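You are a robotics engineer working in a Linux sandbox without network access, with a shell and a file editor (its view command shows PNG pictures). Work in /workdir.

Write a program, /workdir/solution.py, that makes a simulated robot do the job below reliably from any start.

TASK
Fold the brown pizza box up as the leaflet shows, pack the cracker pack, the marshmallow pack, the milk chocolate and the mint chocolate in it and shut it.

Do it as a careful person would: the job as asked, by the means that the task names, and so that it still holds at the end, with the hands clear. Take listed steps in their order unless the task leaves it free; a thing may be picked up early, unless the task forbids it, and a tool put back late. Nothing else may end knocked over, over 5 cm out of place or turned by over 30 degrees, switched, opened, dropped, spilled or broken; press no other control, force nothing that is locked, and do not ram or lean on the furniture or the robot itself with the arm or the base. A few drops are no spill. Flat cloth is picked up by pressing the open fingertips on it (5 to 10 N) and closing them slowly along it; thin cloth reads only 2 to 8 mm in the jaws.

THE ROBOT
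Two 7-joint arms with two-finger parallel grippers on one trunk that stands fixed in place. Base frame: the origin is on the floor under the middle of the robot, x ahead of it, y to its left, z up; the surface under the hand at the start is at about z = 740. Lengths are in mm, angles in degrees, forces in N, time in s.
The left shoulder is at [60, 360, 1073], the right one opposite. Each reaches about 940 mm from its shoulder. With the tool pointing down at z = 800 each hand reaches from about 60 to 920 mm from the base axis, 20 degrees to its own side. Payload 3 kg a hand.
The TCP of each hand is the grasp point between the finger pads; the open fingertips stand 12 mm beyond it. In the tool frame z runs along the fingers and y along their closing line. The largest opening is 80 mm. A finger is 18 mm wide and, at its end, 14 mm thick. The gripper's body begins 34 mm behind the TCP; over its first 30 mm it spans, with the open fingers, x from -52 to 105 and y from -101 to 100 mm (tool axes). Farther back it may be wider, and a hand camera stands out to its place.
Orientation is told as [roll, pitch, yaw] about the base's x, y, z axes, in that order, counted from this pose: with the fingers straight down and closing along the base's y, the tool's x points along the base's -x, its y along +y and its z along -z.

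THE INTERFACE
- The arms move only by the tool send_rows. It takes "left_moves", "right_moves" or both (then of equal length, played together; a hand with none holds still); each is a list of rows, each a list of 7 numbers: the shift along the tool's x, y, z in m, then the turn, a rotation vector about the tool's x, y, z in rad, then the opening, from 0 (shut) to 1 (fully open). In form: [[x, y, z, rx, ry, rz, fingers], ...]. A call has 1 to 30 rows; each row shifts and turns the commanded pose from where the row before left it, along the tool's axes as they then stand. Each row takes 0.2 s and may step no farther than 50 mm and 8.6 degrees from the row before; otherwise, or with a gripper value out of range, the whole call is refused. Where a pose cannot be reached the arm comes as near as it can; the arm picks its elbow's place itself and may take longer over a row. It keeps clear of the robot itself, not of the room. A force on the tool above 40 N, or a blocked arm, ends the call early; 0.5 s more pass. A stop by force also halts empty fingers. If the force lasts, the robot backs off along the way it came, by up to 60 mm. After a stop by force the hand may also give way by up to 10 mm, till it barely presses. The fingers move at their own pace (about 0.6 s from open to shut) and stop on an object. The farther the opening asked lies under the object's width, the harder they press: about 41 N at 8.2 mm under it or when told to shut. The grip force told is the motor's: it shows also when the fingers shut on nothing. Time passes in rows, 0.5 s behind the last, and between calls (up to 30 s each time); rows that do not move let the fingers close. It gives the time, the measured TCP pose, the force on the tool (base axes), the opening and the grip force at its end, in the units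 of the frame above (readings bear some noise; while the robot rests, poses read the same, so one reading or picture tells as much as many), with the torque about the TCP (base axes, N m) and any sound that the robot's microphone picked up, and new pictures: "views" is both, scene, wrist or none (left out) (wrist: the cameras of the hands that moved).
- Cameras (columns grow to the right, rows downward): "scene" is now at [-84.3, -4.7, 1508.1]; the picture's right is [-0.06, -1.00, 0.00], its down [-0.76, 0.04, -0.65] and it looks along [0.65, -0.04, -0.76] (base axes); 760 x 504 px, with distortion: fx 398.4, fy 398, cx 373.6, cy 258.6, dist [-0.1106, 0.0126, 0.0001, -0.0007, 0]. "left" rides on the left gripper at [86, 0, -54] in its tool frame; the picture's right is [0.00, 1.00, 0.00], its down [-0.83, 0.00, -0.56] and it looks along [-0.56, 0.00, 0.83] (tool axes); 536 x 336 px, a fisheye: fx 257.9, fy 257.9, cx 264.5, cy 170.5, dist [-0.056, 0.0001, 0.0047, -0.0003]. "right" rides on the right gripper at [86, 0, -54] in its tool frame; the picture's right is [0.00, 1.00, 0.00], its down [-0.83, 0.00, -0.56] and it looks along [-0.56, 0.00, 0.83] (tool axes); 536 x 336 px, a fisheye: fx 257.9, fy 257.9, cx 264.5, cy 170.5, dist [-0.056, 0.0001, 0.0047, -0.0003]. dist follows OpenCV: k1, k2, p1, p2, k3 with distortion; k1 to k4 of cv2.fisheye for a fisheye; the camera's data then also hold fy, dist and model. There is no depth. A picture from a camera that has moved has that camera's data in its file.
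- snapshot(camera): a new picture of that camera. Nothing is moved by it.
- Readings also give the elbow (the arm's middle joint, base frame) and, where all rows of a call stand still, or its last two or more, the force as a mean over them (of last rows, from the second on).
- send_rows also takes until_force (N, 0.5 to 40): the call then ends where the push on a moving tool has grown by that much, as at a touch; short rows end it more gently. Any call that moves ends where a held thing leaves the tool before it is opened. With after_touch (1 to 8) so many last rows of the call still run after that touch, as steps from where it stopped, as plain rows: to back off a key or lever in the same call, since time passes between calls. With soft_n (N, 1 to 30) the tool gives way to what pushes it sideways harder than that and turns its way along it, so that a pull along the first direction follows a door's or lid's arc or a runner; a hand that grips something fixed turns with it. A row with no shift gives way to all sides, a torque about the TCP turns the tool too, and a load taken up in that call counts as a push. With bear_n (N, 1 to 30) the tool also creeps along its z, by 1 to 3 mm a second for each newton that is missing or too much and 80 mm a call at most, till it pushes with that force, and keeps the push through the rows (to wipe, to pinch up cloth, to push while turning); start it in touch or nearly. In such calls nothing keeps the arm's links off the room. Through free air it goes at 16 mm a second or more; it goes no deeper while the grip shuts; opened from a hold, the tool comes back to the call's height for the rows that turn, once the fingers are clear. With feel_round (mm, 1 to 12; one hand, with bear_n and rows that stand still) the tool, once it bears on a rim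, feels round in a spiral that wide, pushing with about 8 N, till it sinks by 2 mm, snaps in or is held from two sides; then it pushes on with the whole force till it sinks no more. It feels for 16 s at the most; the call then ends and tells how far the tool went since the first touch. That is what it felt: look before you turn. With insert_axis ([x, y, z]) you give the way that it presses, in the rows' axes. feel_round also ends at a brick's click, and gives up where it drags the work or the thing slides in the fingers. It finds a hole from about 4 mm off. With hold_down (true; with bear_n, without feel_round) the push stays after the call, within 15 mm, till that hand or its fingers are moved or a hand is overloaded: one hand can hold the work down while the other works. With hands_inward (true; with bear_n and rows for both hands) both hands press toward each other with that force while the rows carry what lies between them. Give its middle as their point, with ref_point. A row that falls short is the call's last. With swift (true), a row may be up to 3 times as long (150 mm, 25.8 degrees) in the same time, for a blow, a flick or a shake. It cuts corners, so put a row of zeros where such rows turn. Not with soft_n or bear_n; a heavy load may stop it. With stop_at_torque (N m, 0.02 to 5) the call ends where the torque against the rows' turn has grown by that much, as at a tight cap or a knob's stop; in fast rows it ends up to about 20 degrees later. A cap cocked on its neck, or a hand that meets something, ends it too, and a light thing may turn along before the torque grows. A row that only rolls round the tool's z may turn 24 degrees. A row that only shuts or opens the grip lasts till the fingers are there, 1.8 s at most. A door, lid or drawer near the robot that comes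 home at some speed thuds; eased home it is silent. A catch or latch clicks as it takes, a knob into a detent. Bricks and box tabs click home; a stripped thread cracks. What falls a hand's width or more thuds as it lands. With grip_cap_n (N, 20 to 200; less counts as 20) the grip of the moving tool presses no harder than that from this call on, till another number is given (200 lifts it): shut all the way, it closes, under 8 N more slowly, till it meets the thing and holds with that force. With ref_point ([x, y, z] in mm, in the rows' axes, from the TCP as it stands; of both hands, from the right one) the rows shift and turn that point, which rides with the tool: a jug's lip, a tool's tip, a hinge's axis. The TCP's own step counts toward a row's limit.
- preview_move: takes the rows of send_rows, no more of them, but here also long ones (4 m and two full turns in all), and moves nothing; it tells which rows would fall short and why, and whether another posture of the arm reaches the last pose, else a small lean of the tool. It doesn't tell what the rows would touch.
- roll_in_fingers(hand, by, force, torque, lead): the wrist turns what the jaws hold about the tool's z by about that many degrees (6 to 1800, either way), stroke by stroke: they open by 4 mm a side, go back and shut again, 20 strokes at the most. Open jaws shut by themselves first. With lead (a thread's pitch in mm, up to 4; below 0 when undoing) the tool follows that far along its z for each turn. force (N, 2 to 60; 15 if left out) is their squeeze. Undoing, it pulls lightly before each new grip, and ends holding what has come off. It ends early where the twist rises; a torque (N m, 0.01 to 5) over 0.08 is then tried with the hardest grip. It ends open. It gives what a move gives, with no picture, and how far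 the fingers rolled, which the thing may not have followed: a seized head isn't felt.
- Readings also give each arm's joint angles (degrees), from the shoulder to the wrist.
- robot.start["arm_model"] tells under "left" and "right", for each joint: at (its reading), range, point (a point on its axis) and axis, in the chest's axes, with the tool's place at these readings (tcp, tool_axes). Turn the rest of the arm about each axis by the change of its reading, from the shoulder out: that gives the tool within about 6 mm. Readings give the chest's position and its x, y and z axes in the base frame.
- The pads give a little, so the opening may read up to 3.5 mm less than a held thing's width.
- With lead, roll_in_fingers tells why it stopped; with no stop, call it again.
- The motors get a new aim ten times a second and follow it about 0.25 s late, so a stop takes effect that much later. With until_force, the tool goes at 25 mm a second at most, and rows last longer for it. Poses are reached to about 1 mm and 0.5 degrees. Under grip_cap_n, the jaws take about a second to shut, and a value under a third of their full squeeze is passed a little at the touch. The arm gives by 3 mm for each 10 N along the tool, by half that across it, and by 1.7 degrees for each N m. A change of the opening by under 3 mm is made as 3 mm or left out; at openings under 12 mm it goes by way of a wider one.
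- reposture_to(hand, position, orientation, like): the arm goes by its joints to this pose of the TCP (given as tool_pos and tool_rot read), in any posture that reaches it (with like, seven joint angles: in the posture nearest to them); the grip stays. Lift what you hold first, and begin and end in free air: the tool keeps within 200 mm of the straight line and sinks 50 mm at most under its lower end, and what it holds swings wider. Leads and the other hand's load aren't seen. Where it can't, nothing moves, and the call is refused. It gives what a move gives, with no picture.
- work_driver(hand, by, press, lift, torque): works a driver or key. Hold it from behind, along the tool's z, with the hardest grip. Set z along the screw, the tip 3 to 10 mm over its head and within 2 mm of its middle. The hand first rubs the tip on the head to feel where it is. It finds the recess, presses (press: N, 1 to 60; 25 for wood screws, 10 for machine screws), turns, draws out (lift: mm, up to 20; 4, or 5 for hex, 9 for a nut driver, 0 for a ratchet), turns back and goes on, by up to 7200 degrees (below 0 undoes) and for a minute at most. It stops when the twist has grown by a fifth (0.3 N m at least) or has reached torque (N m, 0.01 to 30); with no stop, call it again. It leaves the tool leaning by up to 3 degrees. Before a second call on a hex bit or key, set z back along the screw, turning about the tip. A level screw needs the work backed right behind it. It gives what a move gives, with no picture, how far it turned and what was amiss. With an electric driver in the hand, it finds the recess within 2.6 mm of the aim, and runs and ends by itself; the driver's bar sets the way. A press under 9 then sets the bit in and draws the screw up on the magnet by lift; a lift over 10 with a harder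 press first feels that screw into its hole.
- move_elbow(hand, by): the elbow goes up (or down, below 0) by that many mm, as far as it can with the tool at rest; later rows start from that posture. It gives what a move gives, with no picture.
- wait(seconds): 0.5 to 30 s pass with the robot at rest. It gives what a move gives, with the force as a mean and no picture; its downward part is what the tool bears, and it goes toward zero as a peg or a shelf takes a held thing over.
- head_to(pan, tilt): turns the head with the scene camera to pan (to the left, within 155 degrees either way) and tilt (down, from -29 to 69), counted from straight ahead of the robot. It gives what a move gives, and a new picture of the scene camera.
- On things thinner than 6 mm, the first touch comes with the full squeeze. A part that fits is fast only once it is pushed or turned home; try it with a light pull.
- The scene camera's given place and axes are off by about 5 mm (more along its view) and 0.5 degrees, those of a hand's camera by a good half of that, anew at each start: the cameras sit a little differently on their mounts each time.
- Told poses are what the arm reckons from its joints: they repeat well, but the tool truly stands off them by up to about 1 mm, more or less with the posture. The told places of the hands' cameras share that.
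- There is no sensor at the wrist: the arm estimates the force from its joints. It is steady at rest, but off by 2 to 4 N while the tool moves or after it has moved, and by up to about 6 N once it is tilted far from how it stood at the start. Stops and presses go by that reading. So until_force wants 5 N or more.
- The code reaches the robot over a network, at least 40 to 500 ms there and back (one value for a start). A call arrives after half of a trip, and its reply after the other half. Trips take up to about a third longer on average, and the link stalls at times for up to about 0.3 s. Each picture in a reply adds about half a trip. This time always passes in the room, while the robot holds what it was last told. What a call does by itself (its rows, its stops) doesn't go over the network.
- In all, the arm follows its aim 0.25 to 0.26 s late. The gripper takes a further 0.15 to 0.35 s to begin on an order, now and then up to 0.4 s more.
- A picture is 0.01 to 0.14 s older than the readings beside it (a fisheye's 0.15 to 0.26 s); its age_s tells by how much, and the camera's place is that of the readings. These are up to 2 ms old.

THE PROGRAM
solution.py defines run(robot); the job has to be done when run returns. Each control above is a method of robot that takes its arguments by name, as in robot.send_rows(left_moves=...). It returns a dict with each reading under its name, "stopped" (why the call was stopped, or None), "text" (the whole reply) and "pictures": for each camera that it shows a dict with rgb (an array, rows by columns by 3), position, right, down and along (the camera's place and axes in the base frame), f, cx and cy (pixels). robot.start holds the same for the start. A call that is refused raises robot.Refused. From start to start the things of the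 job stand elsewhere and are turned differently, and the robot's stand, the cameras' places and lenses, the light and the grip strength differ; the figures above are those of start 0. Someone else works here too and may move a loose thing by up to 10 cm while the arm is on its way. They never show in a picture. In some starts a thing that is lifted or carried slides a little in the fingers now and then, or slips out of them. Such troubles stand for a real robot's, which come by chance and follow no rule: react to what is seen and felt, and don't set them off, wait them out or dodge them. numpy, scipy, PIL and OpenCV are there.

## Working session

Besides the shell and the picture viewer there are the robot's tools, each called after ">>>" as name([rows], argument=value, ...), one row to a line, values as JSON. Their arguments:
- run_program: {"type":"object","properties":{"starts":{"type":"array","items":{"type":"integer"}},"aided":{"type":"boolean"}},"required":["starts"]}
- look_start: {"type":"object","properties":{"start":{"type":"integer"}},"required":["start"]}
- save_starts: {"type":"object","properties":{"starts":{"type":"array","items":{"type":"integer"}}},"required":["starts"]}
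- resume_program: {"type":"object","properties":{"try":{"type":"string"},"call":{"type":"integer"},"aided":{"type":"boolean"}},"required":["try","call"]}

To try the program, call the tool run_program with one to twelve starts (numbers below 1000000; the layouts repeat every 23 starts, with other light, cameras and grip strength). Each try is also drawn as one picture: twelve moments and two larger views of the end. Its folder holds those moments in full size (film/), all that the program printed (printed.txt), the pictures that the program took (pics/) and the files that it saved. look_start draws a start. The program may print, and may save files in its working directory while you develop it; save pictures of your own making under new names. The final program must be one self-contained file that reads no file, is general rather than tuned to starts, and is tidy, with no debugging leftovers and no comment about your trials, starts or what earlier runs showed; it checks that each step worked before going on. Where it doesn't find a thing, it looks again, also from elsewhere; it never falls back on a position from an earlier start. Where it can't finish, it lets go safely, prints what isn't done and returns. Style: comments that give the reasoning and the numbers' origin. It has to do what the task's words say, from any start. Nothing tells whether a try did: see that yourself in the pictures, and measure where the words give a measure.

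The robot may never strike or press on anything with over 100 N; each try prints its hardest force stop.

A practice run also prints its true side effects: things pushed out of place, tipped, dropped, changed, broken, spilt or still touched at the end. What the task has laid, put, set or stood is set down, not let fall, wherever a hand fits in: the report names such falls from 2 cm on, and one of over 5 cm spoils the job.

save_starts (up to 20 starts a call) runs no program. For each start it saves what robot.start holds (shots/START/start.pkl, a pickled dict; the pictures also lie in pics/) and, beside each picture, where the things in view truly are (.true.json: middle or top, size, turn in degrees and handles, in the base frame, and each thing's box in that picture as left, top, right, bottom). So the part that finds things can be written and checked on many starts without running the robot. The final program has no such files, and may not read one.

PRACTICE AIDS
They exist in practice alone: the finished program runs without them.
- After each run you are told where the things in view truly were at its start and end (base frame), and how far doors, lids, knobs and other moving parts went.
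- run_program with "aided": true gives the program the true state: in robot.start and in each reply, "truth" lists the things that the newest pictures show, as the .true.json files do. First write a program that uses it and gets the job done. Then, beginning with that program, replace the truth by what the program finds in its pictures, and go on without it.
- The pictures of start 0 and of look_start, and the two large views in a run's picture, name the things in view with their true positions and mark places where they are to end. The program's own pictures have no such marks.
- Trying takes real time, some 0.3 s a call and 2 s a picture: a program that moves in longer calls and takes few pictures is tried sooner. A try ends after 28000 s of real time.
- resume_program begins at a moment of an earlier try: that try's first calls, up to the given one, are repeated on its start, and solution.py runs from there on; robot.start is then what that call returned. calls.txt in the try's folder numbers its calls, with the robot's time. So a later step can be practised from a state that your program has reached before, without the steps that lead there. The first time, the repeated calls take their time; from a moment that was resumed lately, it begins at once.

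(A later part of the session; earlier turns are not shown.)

>>> run_program(starts=[105,107,108,219,102,110,111,209], aided=true)

```text
start 105: the program ran to its end; ended at 396 s after 216 calls; force stops 0; side effects: none; picture: runs/072_start105/film.png
truly, at the start (base frame, mm): brown pizza box middle [542.0, -115.0, 741.0], turned -142.0 degrees; cracker pack middle [821.0, -51.0, 751.0], turned -45.0 degrees; brown pizza box inside top [543.0, -116.0, 743.0], turned -142.0 degrees; marshmallow pack middle [721.0, 11.0, 752.0], turned -46.0 degrees; milk chocolate middle [679.0, 158.0, 748.0], turned -72.0 degrees; mint chocolate middle [565.0, 131.0, 748.0], turned -14.0 degrees; brown pizza box back wall middle [609.0, -200.0, 741.0], turned to -0.0 degrees (shut 90.0, open 0.0); brown pizza box right back ear middle [528.0, -263.0, 741.0], turned to 0.0 degrees (shut 90.0, open 0.0); brown pizza box lid middle [673.0, -280.0, 741.0], turned to 0.0 degrees (shut 90.0, open 0.0); brown pizza box right lid wing middle [602.0, -341.0, 741.0], turned to 0.0 degrees (shut 90.0, open 0.0); brown pizza box right side middle [461.0, -179.0, 741.0], turned to 0.0 degrees (shut 90.0, open 0.0); brown pizza box left back ear middle [690.0, -135.0, 741.0], turned to 0.0 degrees (shut 90.0, open 0.0); brown pizza box left lid wing middle [748.0, -225.0, 741.0], turned to 0.0 degrees (shut 90.0, open 0.0); brown pizza box left side middle [623.0, -51.0, 741.0], turned to 0.0 degrees (shut 90.0, open 0.0); brown pizza box lid flap middle [734.0, -358.0, 741.0], turned to 0.0 degrees (shut 90.0, open 0.0); brown pizza box front wall middle [475.0, -30.0, 741.0], turned to -0.0 degrees (shut 90.0, open 0.0)
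truly, at the end (base frame, mm): brown pizza box middle [447.0, -34.0, 742.0], turned -89.0 degrees; cracker pack middle [815.0, 237.0, 751.0], turned -44.0 degrees; brown pizza box inside top [449.0, -34.0, 743.0], turned -89.0 degrees; marshmallow pack middle [788.0, 135.0, 752.0], turned -46.0 degrees; milk chocolate middle [679.0, 158.0, 748.0], turned -72.0 degrees; mint chocolate middle [565.0, 131.0, 748.0], turned -14.0 degrees; brown pizza box right side middle [449.0, -113.0, 766.0], turned to 89.2 degrees (shut 90.0, open 0.0); brown pizza box right back ear middle [532.0, -84.0, 766.0], turned to 83.1 degrees (shut 90.0, open 0.0); brown pizza box left side middle [445.0, 46.0, 766.0], turned to 89.2 degrees (shut 90.0, open 0.0)
truly, parts that move: brown pizza box back wall turns from 90 (shut) to 0 (open) degrees: -0 at the start, -1.1 to 1.2 on the way, -0.2 at the end; brown pizza box right back ear turns from 90 (shut) to 0 (open) degrees: 0 at the start, -7.9 to 147.2 on the way, 83.1 at the end; brown pizza box lid turns from 90 (shut) to 0 (open) degrees: 0 at the start, 0 to 0.2 on the way, 0.1 at the end; brown pizza box right lid wing turns from 90 (shut) to 0 (open) degrees: 0 at the start, 0 to 0.2 on the way, 0.2 at the end; brown pizza box right side turns from 90 (shut) to 0 (open) degrees: 0 at the start, 0 to 139.9 on the way, 89.2 at the end; brown pizza box left back ear turns from 90 (shut) to 0 (open) degrees: 0 at the start, -7.4 to 148.1 on the way, 86.6 at the end; brown pizza box left lid wing turns from 90 (shut) to 0 (open) degrees: 0 at the start, 0 to 1.3 on the way, 1.2 at the end; brown pizza box left side turns from 90 (shut) to 0 (open) degrees: 0 at the start, 0 to 139.7 on the way, 89.2 at the end
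survey 13 t21; set_out 64 t112; fold_sides 95 t191; fold_ears 129 t262; fold_front 212 t385; Stopped at folding the wings: practice ends.  Not done: folding the wings, folding the flap, packing, shutting the lid.
let_go 214 t389;

start 107: the program ran to its end; ended at 422 s after 227 calls; force stops 0; side effects: none; picture: runs/072_start107/film.png
truly, at the start (base frame, mm): brown pizza box middle [518.0, -94.0, 741.0], turned -110.0 degrees; cracker pack middle [852.0, 61.0, 751.0], turned 169.0 degrees; brown pizza box inside top [520.0, -95.0, 743.0], turned -110.0 degrees; marshmallow pack middle [705.0, 227.0, 752.0], turned -7.0 degrees; milk chocolate middle [610.0, 123.0, 748.0], turned -18.0 degrees; mint chocolate middle [694.0, 71.0, 748.0], turned 69.0 degrees; brown pizza box right back ear middle [584.0, -228.0, 741.0], turned to 0.0 degrees (shut 90.0, open 0.0); brown pizza box right lid wing middle [688.0, -255.0, 741.0], turned to 0.0 degrees (shut 90.0, open 0.0); brown pizza box back wall middle [620.0, -131.0, 741.0], turned to -0.0 degrees (shut 90.0, open 0.0); brown pizza box lid middle [717.0, -167.0, 741.0], turned to 0.0 degrees (shut 90.0, open 0.0); brown pizza box right side middle [483.0, -191.0, 741.0], turned to 0.0 degrees (shut 90.0, open 0.0); brown pizza box lid flap middle [809.0, -200.0, 741.0], turned to 0.0 degrees (shut 90.0, open 0.0); brown pizza box left front ear middle [450.0, 40.0, 741.0], turned to -0.0 degrees (shut 90.0, open 0.0); brown pizza box left lid wing middle [751.0, -80.0, 741.0], turned to 0.0 degrees (shut 90.0, open 0.0); brown pizza box left side middle [553.0, 3.0, 741.0], turned to 0.0 degrees (shut 90.0, open 0.0); brown pizza box left back ear middle [654.0, -35.0, 741.0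], turned to 0.0 degrees (shut 90.0, open 0.0)
truly, at the end (base frame, mm): brown pizza box middle [497.0, -117.0, 742.0], turned -86.0 degrees; cracker pack middle [823.0, 296.0, 751.0], turned 167.0 degrees; brown pizza box inside top [499.0, -116.0, 743.0], turned -86.0 degrees; marshmallow pack middle [705.0, 227.0, 752.0], turned -7.0 degrees; milk chocolate middle [610.0, 123.0, 748.0], turned -18.0 degrees; mint chocolate middle [708.0, 125.0, 748.0], turned 70.0 degrees; brown pizza box right side middle [503.0, -196.0, 766.0], turned to 89.1 degrees (shut 90.0, open 0.0); brown pizza box wall top middle [416.0, -123.0, 790.0], turned to 87.2 degrees (shut 90.0, open 0.0); brown pizza box right back ear middle [584.0, -163.0, 766.0], turned to 83.4 degrees (shut 90.0, open 0.0); brown pizza box inner wall middle [420.0, -122.0, 766.0], turned to 92.0 degrees (shut 90.0, open 0.0); brown pizza box front wall middle [413.0, -123.0, 766.0], turned to 89.4 degrees (shut 90.0, open 0.0); brown pizza box back wall middle [605.0, -109.0, 742.0], turned to -0.1 degrees (shut 90.0, open 0.0); brown pizza box right lid wing middle [718.0, -193.0, 742.0], turned to 0.2 degrees (shut 90.0, open 0.0)
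truly, parts that move: brown pizza box right back ear turns from 90 (shut) to 0 (open) degrees: 0 at the start, -8.3 to 147.8 on the way, 83.4 at the end; brown pizza box right lid wing turns from 90 (shut) to 0 (open) degrees: 0 at the start, 0 to 0.2 on the way, 0.2 at the end; brown pizza box back wall turns from 90 (shut) to 0 (open) degrees: -0 at the start, -1.1 to 1.2 on the way, -0.1 at the end; brown pizza box lid turns from 90 (shut) to 0 (open) degrees: 0 at the start, 0 to 0.1 on the way, 0.1 at the end; brown pizza box right side turns from 90 (shut) to 0 (open) degrees: 0 at the start, 0 to 140.1 on the way, 89.1 at the end; brown pizza box lid flap turns from 90 (shut) to 0 (open) degrees: 0 at the start, 0 to 0.1 on the way, 0.1 at the end; brown pizza box left front ear turns from 90 (shut) to 0 (open) degrees: -0 at the start, -7.6 to 148 on the way, 89.6 at the end; brown pizza box left lid wing turns from 90 (shut) to 0 (open) degrees: 0 at the start, 0 to 0.1 on the way, 0.1 at the end
survey 13 t20; 37 ['lay_aside'] stopped in row 6 (left hand): the held thing left the tool; 
The cracker pack slipped out.
set_out 85 t144; fold_sides 118 t226; fold_ears 152 t297; 187 ['roll_in'] stopped in row 2 (left hand): the held thing left the tool; 
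190 ['roll_in'] stopped in row 4 (left hand): the held thing left the tool; 
fold_front 223 t411; Stopped at folding the wings: practice ends.  Not done: folding the wings, folding the flap, packing, shutting the lid.
let_go 225 t415;

start 108: the program ran to its end; ended at 412 s after 232 calls; force stops 0; side effects: none; picture: runs/072_start108/film.png
truly, at the start (base frame, mm): brown pizza box middle [544.0, -37.0, 741.0], turned -138.0 degrees; cracker pack middle [735.0, 48.0, 751.0], turned -152.0 degrees; brown pizza box inside top [545.0, -39.0, 743.0], turned -138.0 degrees; marshmallow pack middle [882.0, 154.0, 752.0], turned 81.0 degrees; milk chocolate middle [528.0, 164.0, 748.0], turned 49.0 degrees; mint chocolate middle [675.0, 189.0, 748.0], turned 170.0 degrees; brown pizza box right lid wing middle [620.0, -258.0, 741.0], turned to 0.0 degrees (shut 90.0, open 0.0); brown pizza box right back ear middle [541.0, -186.0, 741.0], turned to 0.0 degrees (shut 90.0, open 0.0); brown pizza box lid middle [687.0, -193.0, 741.0], turned to 0.0 degrees (shut 90.0, open 0.0); brown pizza box back wall middle [617.0, -117.0, 741.0], turned to -0.0 degrees (shut 90.0, open 0.0); brown pizza box inner wall middle [435.0, 83.0, 741.0], turned to -0.0 degrees (shut 90.0, open 0.0); brown pizza box left front ear middle [546.0, 113.0, 741.0], turned to -0.0 degrees (shut 90.0, open 0.0); brown pizza box right side middle [468.0, -107.0, 741.0], turned to 0.0 degrees (shut 90.0, open 0.0); brown pizza box wall top middle [453.0, 63.0, 741.0], turned to -0.0 degrees (shut 90.0, open 0.0); brown pizza box lid flap middle [753.0, -266.0, 741.0], turned to 0.0 degrees (shut 90.0, open 0.0); brown pizza box left lid wing middle [758.0, -133.0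, 741.0], turned to 0.0 degrees (shut 90.0, open 0.0)
truly, at the end (base frame, mm): brown pizza box middle [500.0, -112.0, 742.0], turned -85.0 degrees; cracker pack middle [761.0, 132.0, 751.0], turned -153.0 degrees; brown pizza box inside top [502.0, -111.0, 743.0], turned -85.0 degrees; marshmallow pack middle [805.0, 254.0, 752.0], turned 81.0 degrees; milk chocolate middle [587.0, 188.0, 748.0], turned 49.0 degrees; mint chocolate middle [675.0, 189.0, 748.0], turned 170.0 degrees; brown pizza box right side middle [507.0, -191.0, 766.0], turned to 88.8 degrees (shut 90.0, open 0.0); brown pizza box wall top middle [419.0, -119.0, 790.0], turned to 81.5 degrees (shut 90.0, open 0.0); brown pizza box right back ear middle [588.0, -157.0, 766.0], turned to 83.4 degrees (shut 90.0, open 0.0); brown pizza box inner wall middle [423.0, -118.0, 767.0], turned to 97.6 degrees (shut 90.0, open 0.0); brown pizza box front wall middle [416.0, -119.0, 766.0], turned to 89.5 degrees (shut 90.0, open 0.0); brown pizza box back wall middle [608.0, -102.0, 742.0], turned to -0.1 degrees (shut 90.0, open 0.0); brown pizza box right lid wing middle [722.0, -186.0, 742.0], turned to 0.2 degrees (shut 90.0, open 0.0)
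truly, parts that move: brown pizza box right lid wing turns from 90 (shut) to 0 (open) degrees: 0 at the start, 0 to 0.2 on the way, 0.2 at the end; brown pizza box right back ear turns from 90 (shut) to 0 (open) degrees: 0 at the start, -9 to 147.8 on the way, 83.4 at the end; brown pizza box lid turns from 90 (shut) to 0 (open) degrees: 0 at the start, 0 to 0.1 on the way, 0 at the end; brown pizza box back wall turns from 90 (shut) to 0 (open) degrees: -0 at the start, -1.2 to 0.6 on the way, -0.1 at the end; brown pizza box inner wall turns from 90 (shut) to 0 (open) degrees: -0 at the start, -0 to 109 on the way, 97.6 at the end; brown pizza box left front ear turns from 90 (shut) to 0 (open) degrees: -0 at the start, -6.7 to 147.7 on the way, 89.6 at the end; brown pizza box right side turns from 90 (shut) to 0 (open) degrees: 0 at the start, 0 to 140.4 on the way, 88.8 at the end; brown pizza box wall top turns from 90 (shut) to 0 (open) degrees: -0 at the start, -0 to 98.3 on the way, 81.5 at the end
survey 13 t18; set_out 94 t154; fold_sides 125 t231; fold_ears 159 t298; fold_front 228 t403; Stopped at folding the wings: practice ends.  Not done: folding the wings, folding the flap, packing, shutting the lid.
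let_go 230 t406;

start 219: the program ran to its end; ended at 488 s after 279 calls; force stops 0; side effects: none; picture: runs/072_start219/film.png
truly, at the start (base frame, mm): brown pizza box middle [554.0, -113.0, 741.0], turned -139.0 degrees; cracker pack middle [813.0, -21.0, 751.0], turned -138.0 degrees; brown pizza box inside top [555.0, -115.0, 743.0], turned -139.0 degrees; marshmallow pack middle [694.0, 20.0, 752.0], turned -173.0 degrees; milk chocolate middle [639.0, 167.0, 748.0], turned -98.0 degrees; mint chocolate middle [547.0, 111.0, 748.0], turned -155.0 degrees; brown pizza box right side middle [476.0, -181.0, 741.0], turned to 0.0 degrees (shut 90.0, open 0.0); brown pizza box right back ear middle [547.0, -262.0, 741.0], turned to 0.0 degrees (shut 90.0, open 0.0); brown pizza box back wall middle [625.0, -195.0, 741.0], turned to -0.0 degrees (shut 90.0, open 0.0); brown pizza box right front ear middle [404.0, -98.0, 741.0], turned to -0.0 degrees (shut 90.0, open 0.0); brown pizza box left front ear middle [559.0, 37.0, 741.0], turned to -0.0 degrees (shut 90.0, open 0.0); brown pizza box right lid wing middle [624.0, -336.0, 741.0], turned to 0.0 degrees (shut 90.0, open 0.0); brown pizza box front wall middle [483.0, -32.0, 741.0], turned to -0.0 degrees (shut 90.0, open 0.0); brown pizza box lid middle [692.0, -273.0, 741.0], turned to 0.0 degrees (shut 90.0, open 0.0); brown pizza box left side middle [632.0, -46.0, 741.0], turned to 0.0 degrees (shut 90.0, open 0.0); brown pizza box left back ear middle [702.0, -127.0, 741.0], turned to 0.0 degrees (shut 90.0, open 0.0)
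truly, at the end (base frame, mm): brown pizza box middle [446.0, -35.0, 742.0], turned -89.0 degrees; cracker pack middle [759.0, 272.0, 751.0], turned -138.0 degrees; brown pizza box inside top [447.0, -35.0, 743.0], turned -89.0 degrees; marshmallow pack middle [767.0, 151.0, 752.0], turned -173.0 degrees; milk chocolate middle [653.0, 184.0, 748.0], turned -107.0 degrees; mint chocolate middle [558.0, 150.0, 748.0], turned -155.0 degrees; brown pizza box right side middle [447.0, -114.0, 766.0], turned to 88.3 degrees (shut 90.0, open 0.0); brown pizza box right back ear middle [530.0, -86.0, 766.0], turned to 83.7 degrees (shut 90.0, open 0.0); leaflet middle [862.0, -431.0, 873.0], turned -135.0 degrees; brown pizza box left side middle [444.0, 45.0, 766.0], turned to 88.3 degrees (shut 90.0, open 0.0); brown pizza box right lid wing middle [661.0, -124.0, 742.0], turned to 0.2 degrees (shut 90.0, open 0.0)
truly, parts that move: brown pizza box right side turns from 90 (shut) to 0 (open) degrees: 0 at the start, 0 to 140 on the way, 88.3 at the end; brown pizza box right back ear turns from 90 (shut) to 0 (open) degrees: 0 at the start, -8.1 to 148.3 on the way, 83.7 at the end; brown pizza box back wall turns from 90 (shut) to 0 (open) degrees: -0 at the start, -1.1 to 0.9 on the way, -0 at the end; brown pizza box right front ear turns from 90 (shut) to 0 (open) degrees: -0 at the start, -7.8 to 148.5 on the way, 89.6 at the end; brown pizza box left front ear turns from 90 (shut) to 0 (open) degrees: -0 at the start, -7.8 to 148.6 on the way, 89.6 at the end; brown pizza box right lid wing turns from 90 (shut) to 0 (open) degrees: 0 at the start, 0 to 0.2 on the way, 0.2 at the end; brown pizza box front wall turns from 90 (shut) to 0 (open) degrees: -0 at the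 start, -0 to 91.2 on the way, 89.5 at the end; brown pizza box lid turns from 90 (shut) to 0 (open) degrees: 0 at the start, -0.1 to 0.6 on the way, 0 at the end
survey 13 t19; set_out 111 t190; fold_sides 143 t270; fold_ears 177 t338; 204 ['roll_in'] stopped in row 4 (left hand): the held thing left the tool; 
fold_front 275 t476; Stopped at folding the wings: practice ends.  Not done: folding the wings, folding the flap, packing, shutting the lid.
let_go 277 t480;

start 102: the program ran to its end; ended at 362 s after 189 calls; force stops 0; side effects: none; picture: runs/072_start102/film.png
truly, at the start (base frame, mm): brown pizza box middle [507.0, -164.0, 741.0], turned -113.0 degrees; cracker pack middle [822.0, 71.0, 751.0], turned 51.0 degrees; brown pizza box inside top [509.0, -164.0, 743.0], turned -113.0 degrees; marshmallow pack middle [701.0, 135.0, 752.0], turned -178.0 degrees; milk chocolate middle [547.0, 24.0, 748.0], turned -66.0 degrees; mint chocolate middle [528.0, 121.0, 748.0], turned -133.0 degrees; brown pizza box back wall middle [607.0, -206.0, 741.0], turned to -0.0 degrees (shut 90.0, open 0.0); brown pizza box right side middle [467.0, -259.0, 741.0], turned to 0.0 degrees (shut 90.0, open 0.0); brown pizza box right back ear middle [566.0, -300.0, 741.0], turned to 0.0 degrees (shut 90.0, open 0.0); brown pizza box left side middle [547.0, -68.0, 741.0], turned to -0.0 degrees (shut 90.0, open 0.0); brown pizza box left back ear middle [646.0, -110.0, 741.0], turned to 0.0 degrees (shut 90.0, open 0.0); brown pizza box lid middle [702.0, -245.0, 741.0], turned to 0.0 degrees (shut 90.0, open 0.0); brown pizza box front wall middle [407.0, -122.0, 741.0], turned to -0.0 degrees (shut 90.0, open 0.0); brown pizza box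 right lid wing middle [668.0, -332.0, 741.0], turned to 0.0 degrees (shut 90.0, open 0.0); brown pizza box right front ear middle [366.0, -216.0, 741.0], turned to -0.0 degrees (shut 90.0, open 0.0); brown pizza box wall top middle [382.0, -111.0, 741.0], turned to -0.0 degrees (shut 90.0, open 0.0)
truly, at the end (base frame, mm): brown pizza box middle [495.0, -95.0, 742.0], turned -89.0 degrees; cracker pack middle [814.0, 222.0, 751.0], turned 51.0 degrees; brown pizza box inside top [497.0, -95.0, 743.0], turned -89.0 degrees; marshmallow pack middle [701.0, 135.0, 752.0], turned -178.0 degrees; milk chocolate middle [597.0, 178.0, 748.0], turned -66.0 degrees; mint chocolate middle [528.0, 121.0, 748.0], turned -133.0 degrees; brown pizza box right side middle [496.0, -174.0, 766.0], turned to 89.1 degrees (shut 90.0, open 0.0); brown pizza box right back ear middle [580.0, -146.0, 766.0], turned to 83.6 degrees (shut 90.0, open 0.0); brown pizza box wall top middle [414.0, -96.0, 790.0], turned to 87.9 degrees (shut 90.0, open 0.0); brown pizza box inner wall middle [418.0, -96.0, 766.0], turned to 91.3 degrees (shut 90.0, open 0.0); brown pizza box front wall middle [411.0, -96.0, 766.0], turned to 89.4 degrees (shut 90.0, open 0.0); brown pizza box right lid wing middle [711.0, -184.0, 742.0], turned to 0.1 degrees (shut 90.0, open 0.0); brown pizza box back wall middle [603.0, -93.0, 742.0], turned to -0.2 degrees (shut 90.0, open 0.0)
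truly, parts that move: brown pizza box back wall turns from 90 (shut) to 0 (open) degrees: -0 at the start, -1.2 to 2.5 on the way, -0.2 at the end; brown pizza box right side turns from 90 (shut) to 0 (open) degrees: 0 at the start, 0 to 141 on the way, 89.1 at the end; brown pizza box right back ear turns from 90 (shut) to 0 (open) degrees: 0 at the start, -10.3 to 148.4 on the way, 83.6 at the end; brown pizza box left side turns from 90 (shut) to 0 (open) degrees: -0 at the start, -0 to 139.9 on the way, 89.1 at the end; brown pizza box left back ear turns from 90 (shut) to 0 (open) degrees: 0 at the start, -7.9 to 147.6 on the way, 86.4 at the end; brown pizza box lid turns from 90 (shut) to 0 (open) degrees: 0 at the start, 0 to 0.2 on the way, 0.2 at the end; brown pizza box front wall turns from 90 (shut) to 0 (open) degrees: -0 at the start, -0 to 91.1 on the way, 89.4 at the end; brown pizza box right lid wing turns from 90 (shut) to 0 (open) degrees: 0 at the start, 0 to 0.1 on the way, 0.1 at the end
survey 13 t19; set_out 64 t112; fold_sides 95 t190; fold_ears 129 t259; 164 ['roll_in'] stopped in row 4 (left hand): the held thing left the tool; 
fold_front 185 t352; Stopped at folding the wings: practice ends.  Not done: folding the wings, folding the flap, packing, shutting the lid.
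let_go 187 t355;

start 110: the program ran to its end; ended at 399 s after 219 calls; force stops 0; side effects: none; picture: runs/072_start110/film.png
truly, at the start (base frame, mm): brown pizza box middle [520.0, -98.0, 741.0], turned -119.0 degrees; cracker pack middle [846.0, -132.0, 751.0], turned 85.0 degrees; brown pizza box inside top [522.0, -99.0, 743.0], turned -119.0 degrees; marshmallow pack middle [788.0, 67.0, 752.0], turned 109.0 degrees; milk chocolate middle [681.0, 112.0, 748.0], turned -134.0 degrees; mint chocolate middle [764.0, 191.0, 748.0], turned 143.0 degrees; brown pizza box lid middle [705.0, -201.0, 741.0], turned to 0.0 degrees (shut 90.0, open 0.0); brown pizza box right lid wing middle [662.0, -284.0, 741.0], turned to 0.0 degrees (shut 90.0, open 0.0); brown pizza box back wall middle [615.0, -151.0, 741.0], turned to -0.0 degrees (shut 90.0, open 0.0); brown pizza box right back ear middle [564.0, -240.0, 741.0], turned to 0.0 degrees (shut 90.0, open 0.0); brown pizza box left lid wing middle [753.0, -121.0, 741.0], turned to 0.0 degrees (shut 90.0, open 0.0); brown pizza box lid flap middle [790.0, -249.0, 741.0], turned to 0.0 degrees (shut 90.0, open 0.0); brown pizza box left back ear middle [664.0, -61.0, 741.0], turned to 0.0 degrees (shut 90.0, open 0.0); brown pizza box right side middle [470.0, -188.0, 741.0], turned to 0.0 degrees (shut 90.0, open 0.0); brown pizza box left front ear middle [475.0, 46.0, 741.0], turned to -0.0 degrees (shut 90.0, open 0.0); brown pizza box left side middle [571.0, -8.0, 741.0], turned to 0.0 degrees (shut 90.0, open 0.0)
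truly, at the end (base frame, mm): brown pizza box middle [476.0, -78.0, 742.0], turned -90.0 degrees; cracker pack middle [676.0, 198.0, 751.0], turned 46.0 degrees; brown pizza box inside top [478.0, -78.0, 743.0], turned -90.0 degrees; marshmallow pack middle [773.0, 102.0, 752.0], turned 139.0 degrees; milk chocolate middle [666.0, 101.0, 748.0], turned -134.0 degrees; mint chocolate middle [764.0, 191.0, 748.0], turned 143.0 degrees; brown pizza box right side middle [476.0, -157.0, 766.0], turned to 89.0 degrees (shut 90.0, open 0.0); brown pizza box right back ear middle [560.0, -131.0, 766.0], turned to 83.6 degrees (shut 90.0, open 0.0); brown pizza box wall top middle [395.0, -77.0, 790.0], turned to 85.2 degrees (shut 90.0, open 0.0); brown pizza box inner wall middle [399.0, -77.0, 766.0], turned to 93.9 degrees (shut 90.0, open 0.0); brown pizza box front wall middle [392.0, -77.0, 766.0], turned to 89.4 degrees (shut 90.0, open 0.0); brown pizza box right lid wing middle [690.0, -172.0, 742.0], turned to 0.1 degrees (shut 90.0, open 0.0)
truly, parts that move: brown pizza box lid turns from 90 (shut) to 0 (open) degrees: 0 at the start, 0 to 0.1 on the way, 0 at the end; brown pizza box right lid wing turns from 90 (shut) to 0 (open) degrees: 0 at the start, 0 to 0.1 on the way, 0.1 at the end; brown pizza box back wall turns from 90 (shut) to 0 (open) degrees: -0 at the start, -1.2 to 1.8 on the way, -0.1 at the end; brown pizza box right back ear turns from 90 (shut) to 0 (open) degrees: 0 at the start, -10.6 to 148 on the way, 83.6 at the end; brown pizza box left lid wing turns from 90 (shut) to 0 (open) degrees: 0 at the start, 0 to 0.3 on the way, 0.2 at the end; brown pizza box lid flap turns from 90 (shut) to 0 (open) degrees: 0 at the start, 0 to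 0.1 on the way, 0.1 at the end; brown pizza box left back ear turns from 90 (shut) to 0 (open) degrees: 0 at the start, -10 to 148.4 on the way, 86.7 at the end; brown pizza box right side turns from 90 (shut) to 0 (open) degrees: 0 at the start, 0 to 141.1 on the way, 89 at the end
survey 13 t20; set_out 81 t134; fold_sides 112 t212; fold_ears 146 t281; fold_front 215 t389; Stopped at folding the wings: practice ends.  Not done: folding the wings, folding the flap, packing, shutting the lid.
let_go 217 t392;

start 111: the program ran to its end; ended at 415 s after 208 calls; force stops 0; side effects: none; picture: runs/072_start111/film.png
truly, at the start (base frame, mm): brown pizza box middle [576.0, -84.0, 741.0], turned -153.0 degrees; cracker pack middle [849.0, -59.0, 751.0], turned 86.0 degrees; brown pizza box inside top [577.0, -85.0, 743.0], turned -153.0 degrees; marshmallow pack middle [901.0, 101.0, 752.0], turned 98.0 degrees; milk chocolate middle [773.0, 41.0, 748.0], turned -148.0 degrees; mint chocolate middle [738.0, 121.0, 748.0], turned -94.0 degrees; brown pizza box right lid wing middle [590.0, -317.0, 741.0], turned to 0.0 degrees (shut 90.0, open 0.0); brown pizza box lid middle [671.0, -272.0, 741.0], turned to 0.0 degrees (shut 90.0, open 0.0); brown pizza box right back ear middle [533.0, -226.0, 741.0], turned to 0.0 degrees (shut 90.0, open 0.0); brown pizza box back wall middle [625.0, -180.0, 741.0], turned to -0.0 degrees (shut 90.0, open 0.0); brown pizza box lid flap middle [716.0, -360.0, 741.0], turned to 0.0 degrees (shut 90.0, open 0.0); brown pizza box left lid wing middle [756.0, -233.0, 741.0], turned to 0.0 degrees (shut 90.0, open 0.0); brown pizza box inner wall middle [503.0, 62.0, 741.0], turned to -0.0 degrees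 (shut 90.0, open 0.0); brown pizza box left front ear middle [618.0, 61.0, 741.0], turned to -0.0 degrees (shut 90.0, open 0.0); brown pizza box wall top middle [515.0, 37.0, 741.0], turned to -0.0 degrees (shut 90.0, open 0.0); brown pizza box right side middle [484.0, -130.0, 741.0], turned to 0.0 degrees (shut 90.0, open 0.0)
truly, at the end (base frame, mm): brown pizza box middle [480.0, -81.0, 742.0], turned -90.0 degrees; cracker pack middle [662.0, 165.0, 751.0], turned 56.0 degrees; brown pizza box inside top [482.0, -81.0, 743.0], turned -90.0 degrees; marshmallow pack middle [813.0, 302.0, 752.0], turned 98.0 degrees; milk chocolate middle [806.0, 207.0, 748.0], turned -148.0 degrees; mint chocolate middle [738.0, 121.0, 748.0], turned -94.0 degrees; brown pizza box right side middle [480.0, -161.0, 766.0], turned to 89.1 degrees (shut 90.0, open 0.0); brown pizza box right back ear middle [564.0, -134.0, 766.0], turned to 84.2 degrees (shut 90.0, open 0.0); brown pizza box wall top middle [399.0, -81.0, 790.0], turned to 88.1 degrees (shut 90.0, open 0.0); brown pizza box inner wall middle [403.0, -81.0, 766.0], turned to 91.0 degrees (shut 90.0, open 0.0); brown pizza box front wall middle [396.0, -81.0, 766.0], turned to 89.4 degrees (shut 90.0, open 0.0); brown pizza box right lid wing middle [695.0, -175.0, 742.0], turned to 0.3 degrees (shut 90.0, open 0.0)
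truly, parts that move: brown pizza box right lid wing turns from 90 (shut) to 0 (open) degrees: 0 at the start, 0 to 0.3 on the way, 0.3 at the end; brown pizza box lid turns from 90 (shut) to 0 (open) degrees: 0 at the start, -0.2 to 1.5 on the way, 0.2 at the end; brown pizza box right back ear turns from 90 (shut) to 0 (open) degrees: 0 at the start, -10.9 to 148.2 on the way, 84.2 at the end; brown pizza box back wall turns from 90 (shut) to 0 (open) degrees: -0 at the start, -1.2 to 3.1 on the way, -0.2 at the end; brown pizza box lid flap turns from 90 (shut) to 0 (open) degrees: 0 at the start, 0 to 0.1 on the way, 0.1 at the end; brown pizza box left lid wing turns from 90 (shut) to 0 (open) degrees: 0 at the start, 0 to 1.5 on the way, 1.3 at the end; brown pizza box inner wall turns from 90 (shut) to 0 (open) degrees: -0 at the start, -0.2 to 106.2 on the way, 91 at the end; brown pizza box left front ear turns from 90 (shut) to 0 (open) degrees: -0 at the start, -8.2 to 147.6 on the way, 89.6 at the end
survey 13 t20; set_out 81 t148; fold_sides 113 t230; fold_ears 147 t302; 174 ['roll_in'] stopped in row 4 (left hand): the held thing left the tool; 
185 ['roll_in'] stopped in row 4 (left hand): the held thing left the tool; 
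fold_front 204 t404; Stopped at folding the wings: practice ends.  Not done: folding the wings, folding the flap, packing, shutting the lid.
let_go 206 t408;

start 209: the program ran to its end; ended at 461 s after 223 calls; force stops 0; side effects: none; picture: runs/072_start209/film.png
truly, at the start (base frame, mm): brown pizza box middle [535.0, -146.0, 741.0], turned -136.0 degrees; cracker pack middle [783.0, -79.0, 751.0], turned -4.0 degrees; brown pizza box inside top [536.0, -147.0, 743.0], turned -136.0 degrees; marshmallow pack middle [698.0, 6.0, 752.0], turned 29.0 degrees; milk chocolate middle [615.0, 118.0, 748.0], turned -40.0 degrees; mint chocolate middle [672.0, 251.0, 748.0], turned -32.0 degrees; brown pizza box right side middle [461.0, -218.0, 741.0], turned to 0.0 degrees (shut 90.0, open 0.0); brown pizza box left front ear middle [532.0, 5.0, 741.0], turned to -0.0 degrees (shut 90.0, open 0.0); brown pizza box front wall middle [459.0, -68.0, 741.0], turned to -0.0 degrees (shut 90.0, open 0.0); brown pizza box right front ear middle [384.0, -138.0, 741.0], turned to -0.0 degrees (shut 90.0, open 0.0); brown pizza box back wall middle [610.0, -223.0, 741.0], turned to -0.0 degrees (shut 90.0, open 0.0); brown pizza box right back ear middle [536.0, -295.0, 741.0], turned to 0.0 degrees (shut 90.0, open 0.0); brown pizza box wall top middle [440.0, -48.0, 741.0], turned to -0.0 degrees (shut 90.0, open 0.0); brown pizza box left side middle [609.0, -74.0, 741.0], turned to 0.0 degrees (shut 90.0, open 0.0); brown pizza box inner wall middle [422.0, -29.0, 741.0], turned to 0.0 degrees (shut 90.0, open 0.0); brown pizza box left back ear middle [684.0, -151.0, 741.0], turned to 0.0 degrees (shut 90.0, open 0.0)
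truly, at the end (base frame, mm): brown pizza box middle [446.0, -34.0, 742.0], turned -89.0 degrees; cracker pack middle [804.0, 261.0, 751.0], turned -3.0 degrees; brown pizza box inside top [448.0, -34.0, 743.0], turned -89.0 degrees; marshmallow pack middle [745.0, 157.0, 752.0], turned 29.0 degrees; milk chocolate middle [596.0, 149.0, 748.0], turned -38.0 degrees; mint chocolate middle [672.0, 251.0, 748.0], turned -32.0 degrees; brown pizza box right side middle [448.0, -113.0, 766.0], turned to 89.2 degrees (shut 90.0, open 0.0); brown pizza box right back ear middle [531.0, -85.0, 766.0], turned to 84.1 degrees (shut 90.0, open 0.0); brown pizza box left side middle [445.0, 45.0, 766.0], turned to 89.2 degrees (shut 90.0, open 0.0); brown pizza box right lid wing middle [662.0, -123.0, 742.0], turned to 0.1 degrees (shut 90.0, open 0.0)
truly, parts that move: brown pizza box right side turns from 90 (shut) to 0 (open) degrees: 0 at the start, 0 to 141.9 on the way, 89.2 at the end; brown pizza box left front ear turns from 90 (shut) to 0 (open) degrees: -0 at the start, -9.2 to 148.1 on the way, 89.6 at the end; brown pizza box front wall turns from 90 (shut) to 0 (open) degrees: -0 at the start, -0 to 91 on the way, 89.4 at the end; brown pizza box right front ear turns from 90 (shut) to 0 (open) degrees: -0 at the start, -11.9 to 147.3 on the way, 89.6 at the end; brown pizza box back wall turns from 90 (shut) to 0 (open) degrees: -0 at the start, -1.2 to 1.3 on the way, -0.2 at the end; brown pizza box right back ear turns from 90 (shut) to 0 (open) degrees: 0 at the start, -12.2 to 148.2 on the way, 84.1 at the end; brown pizza box wall top turns from 90 (shut) to 0 (open) degrees: -0 at the start, -0 to 98.7 on the way, 89.1 at the end; brown pizza box left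 side turns from 90 (shut) to 0 (open) degrees: 0 at the start, 0 to 140.6 on the way, 89.2 at the end
survey 13 t21; set_out 96 t184; fold_sides 126 t267; fold_ears 160 t342; 197 ['roll_in'] stopped in row 4 (left hand): the held thing left the tool; 
fold_front 216 t447; Stopped at folding the wings: practice ends.  Not done: folding the wings, folding the flap, packing, shutting the lid.
let_go 218 t451; 219 reposture_to REFUSED it found no way there; nothing moved
```

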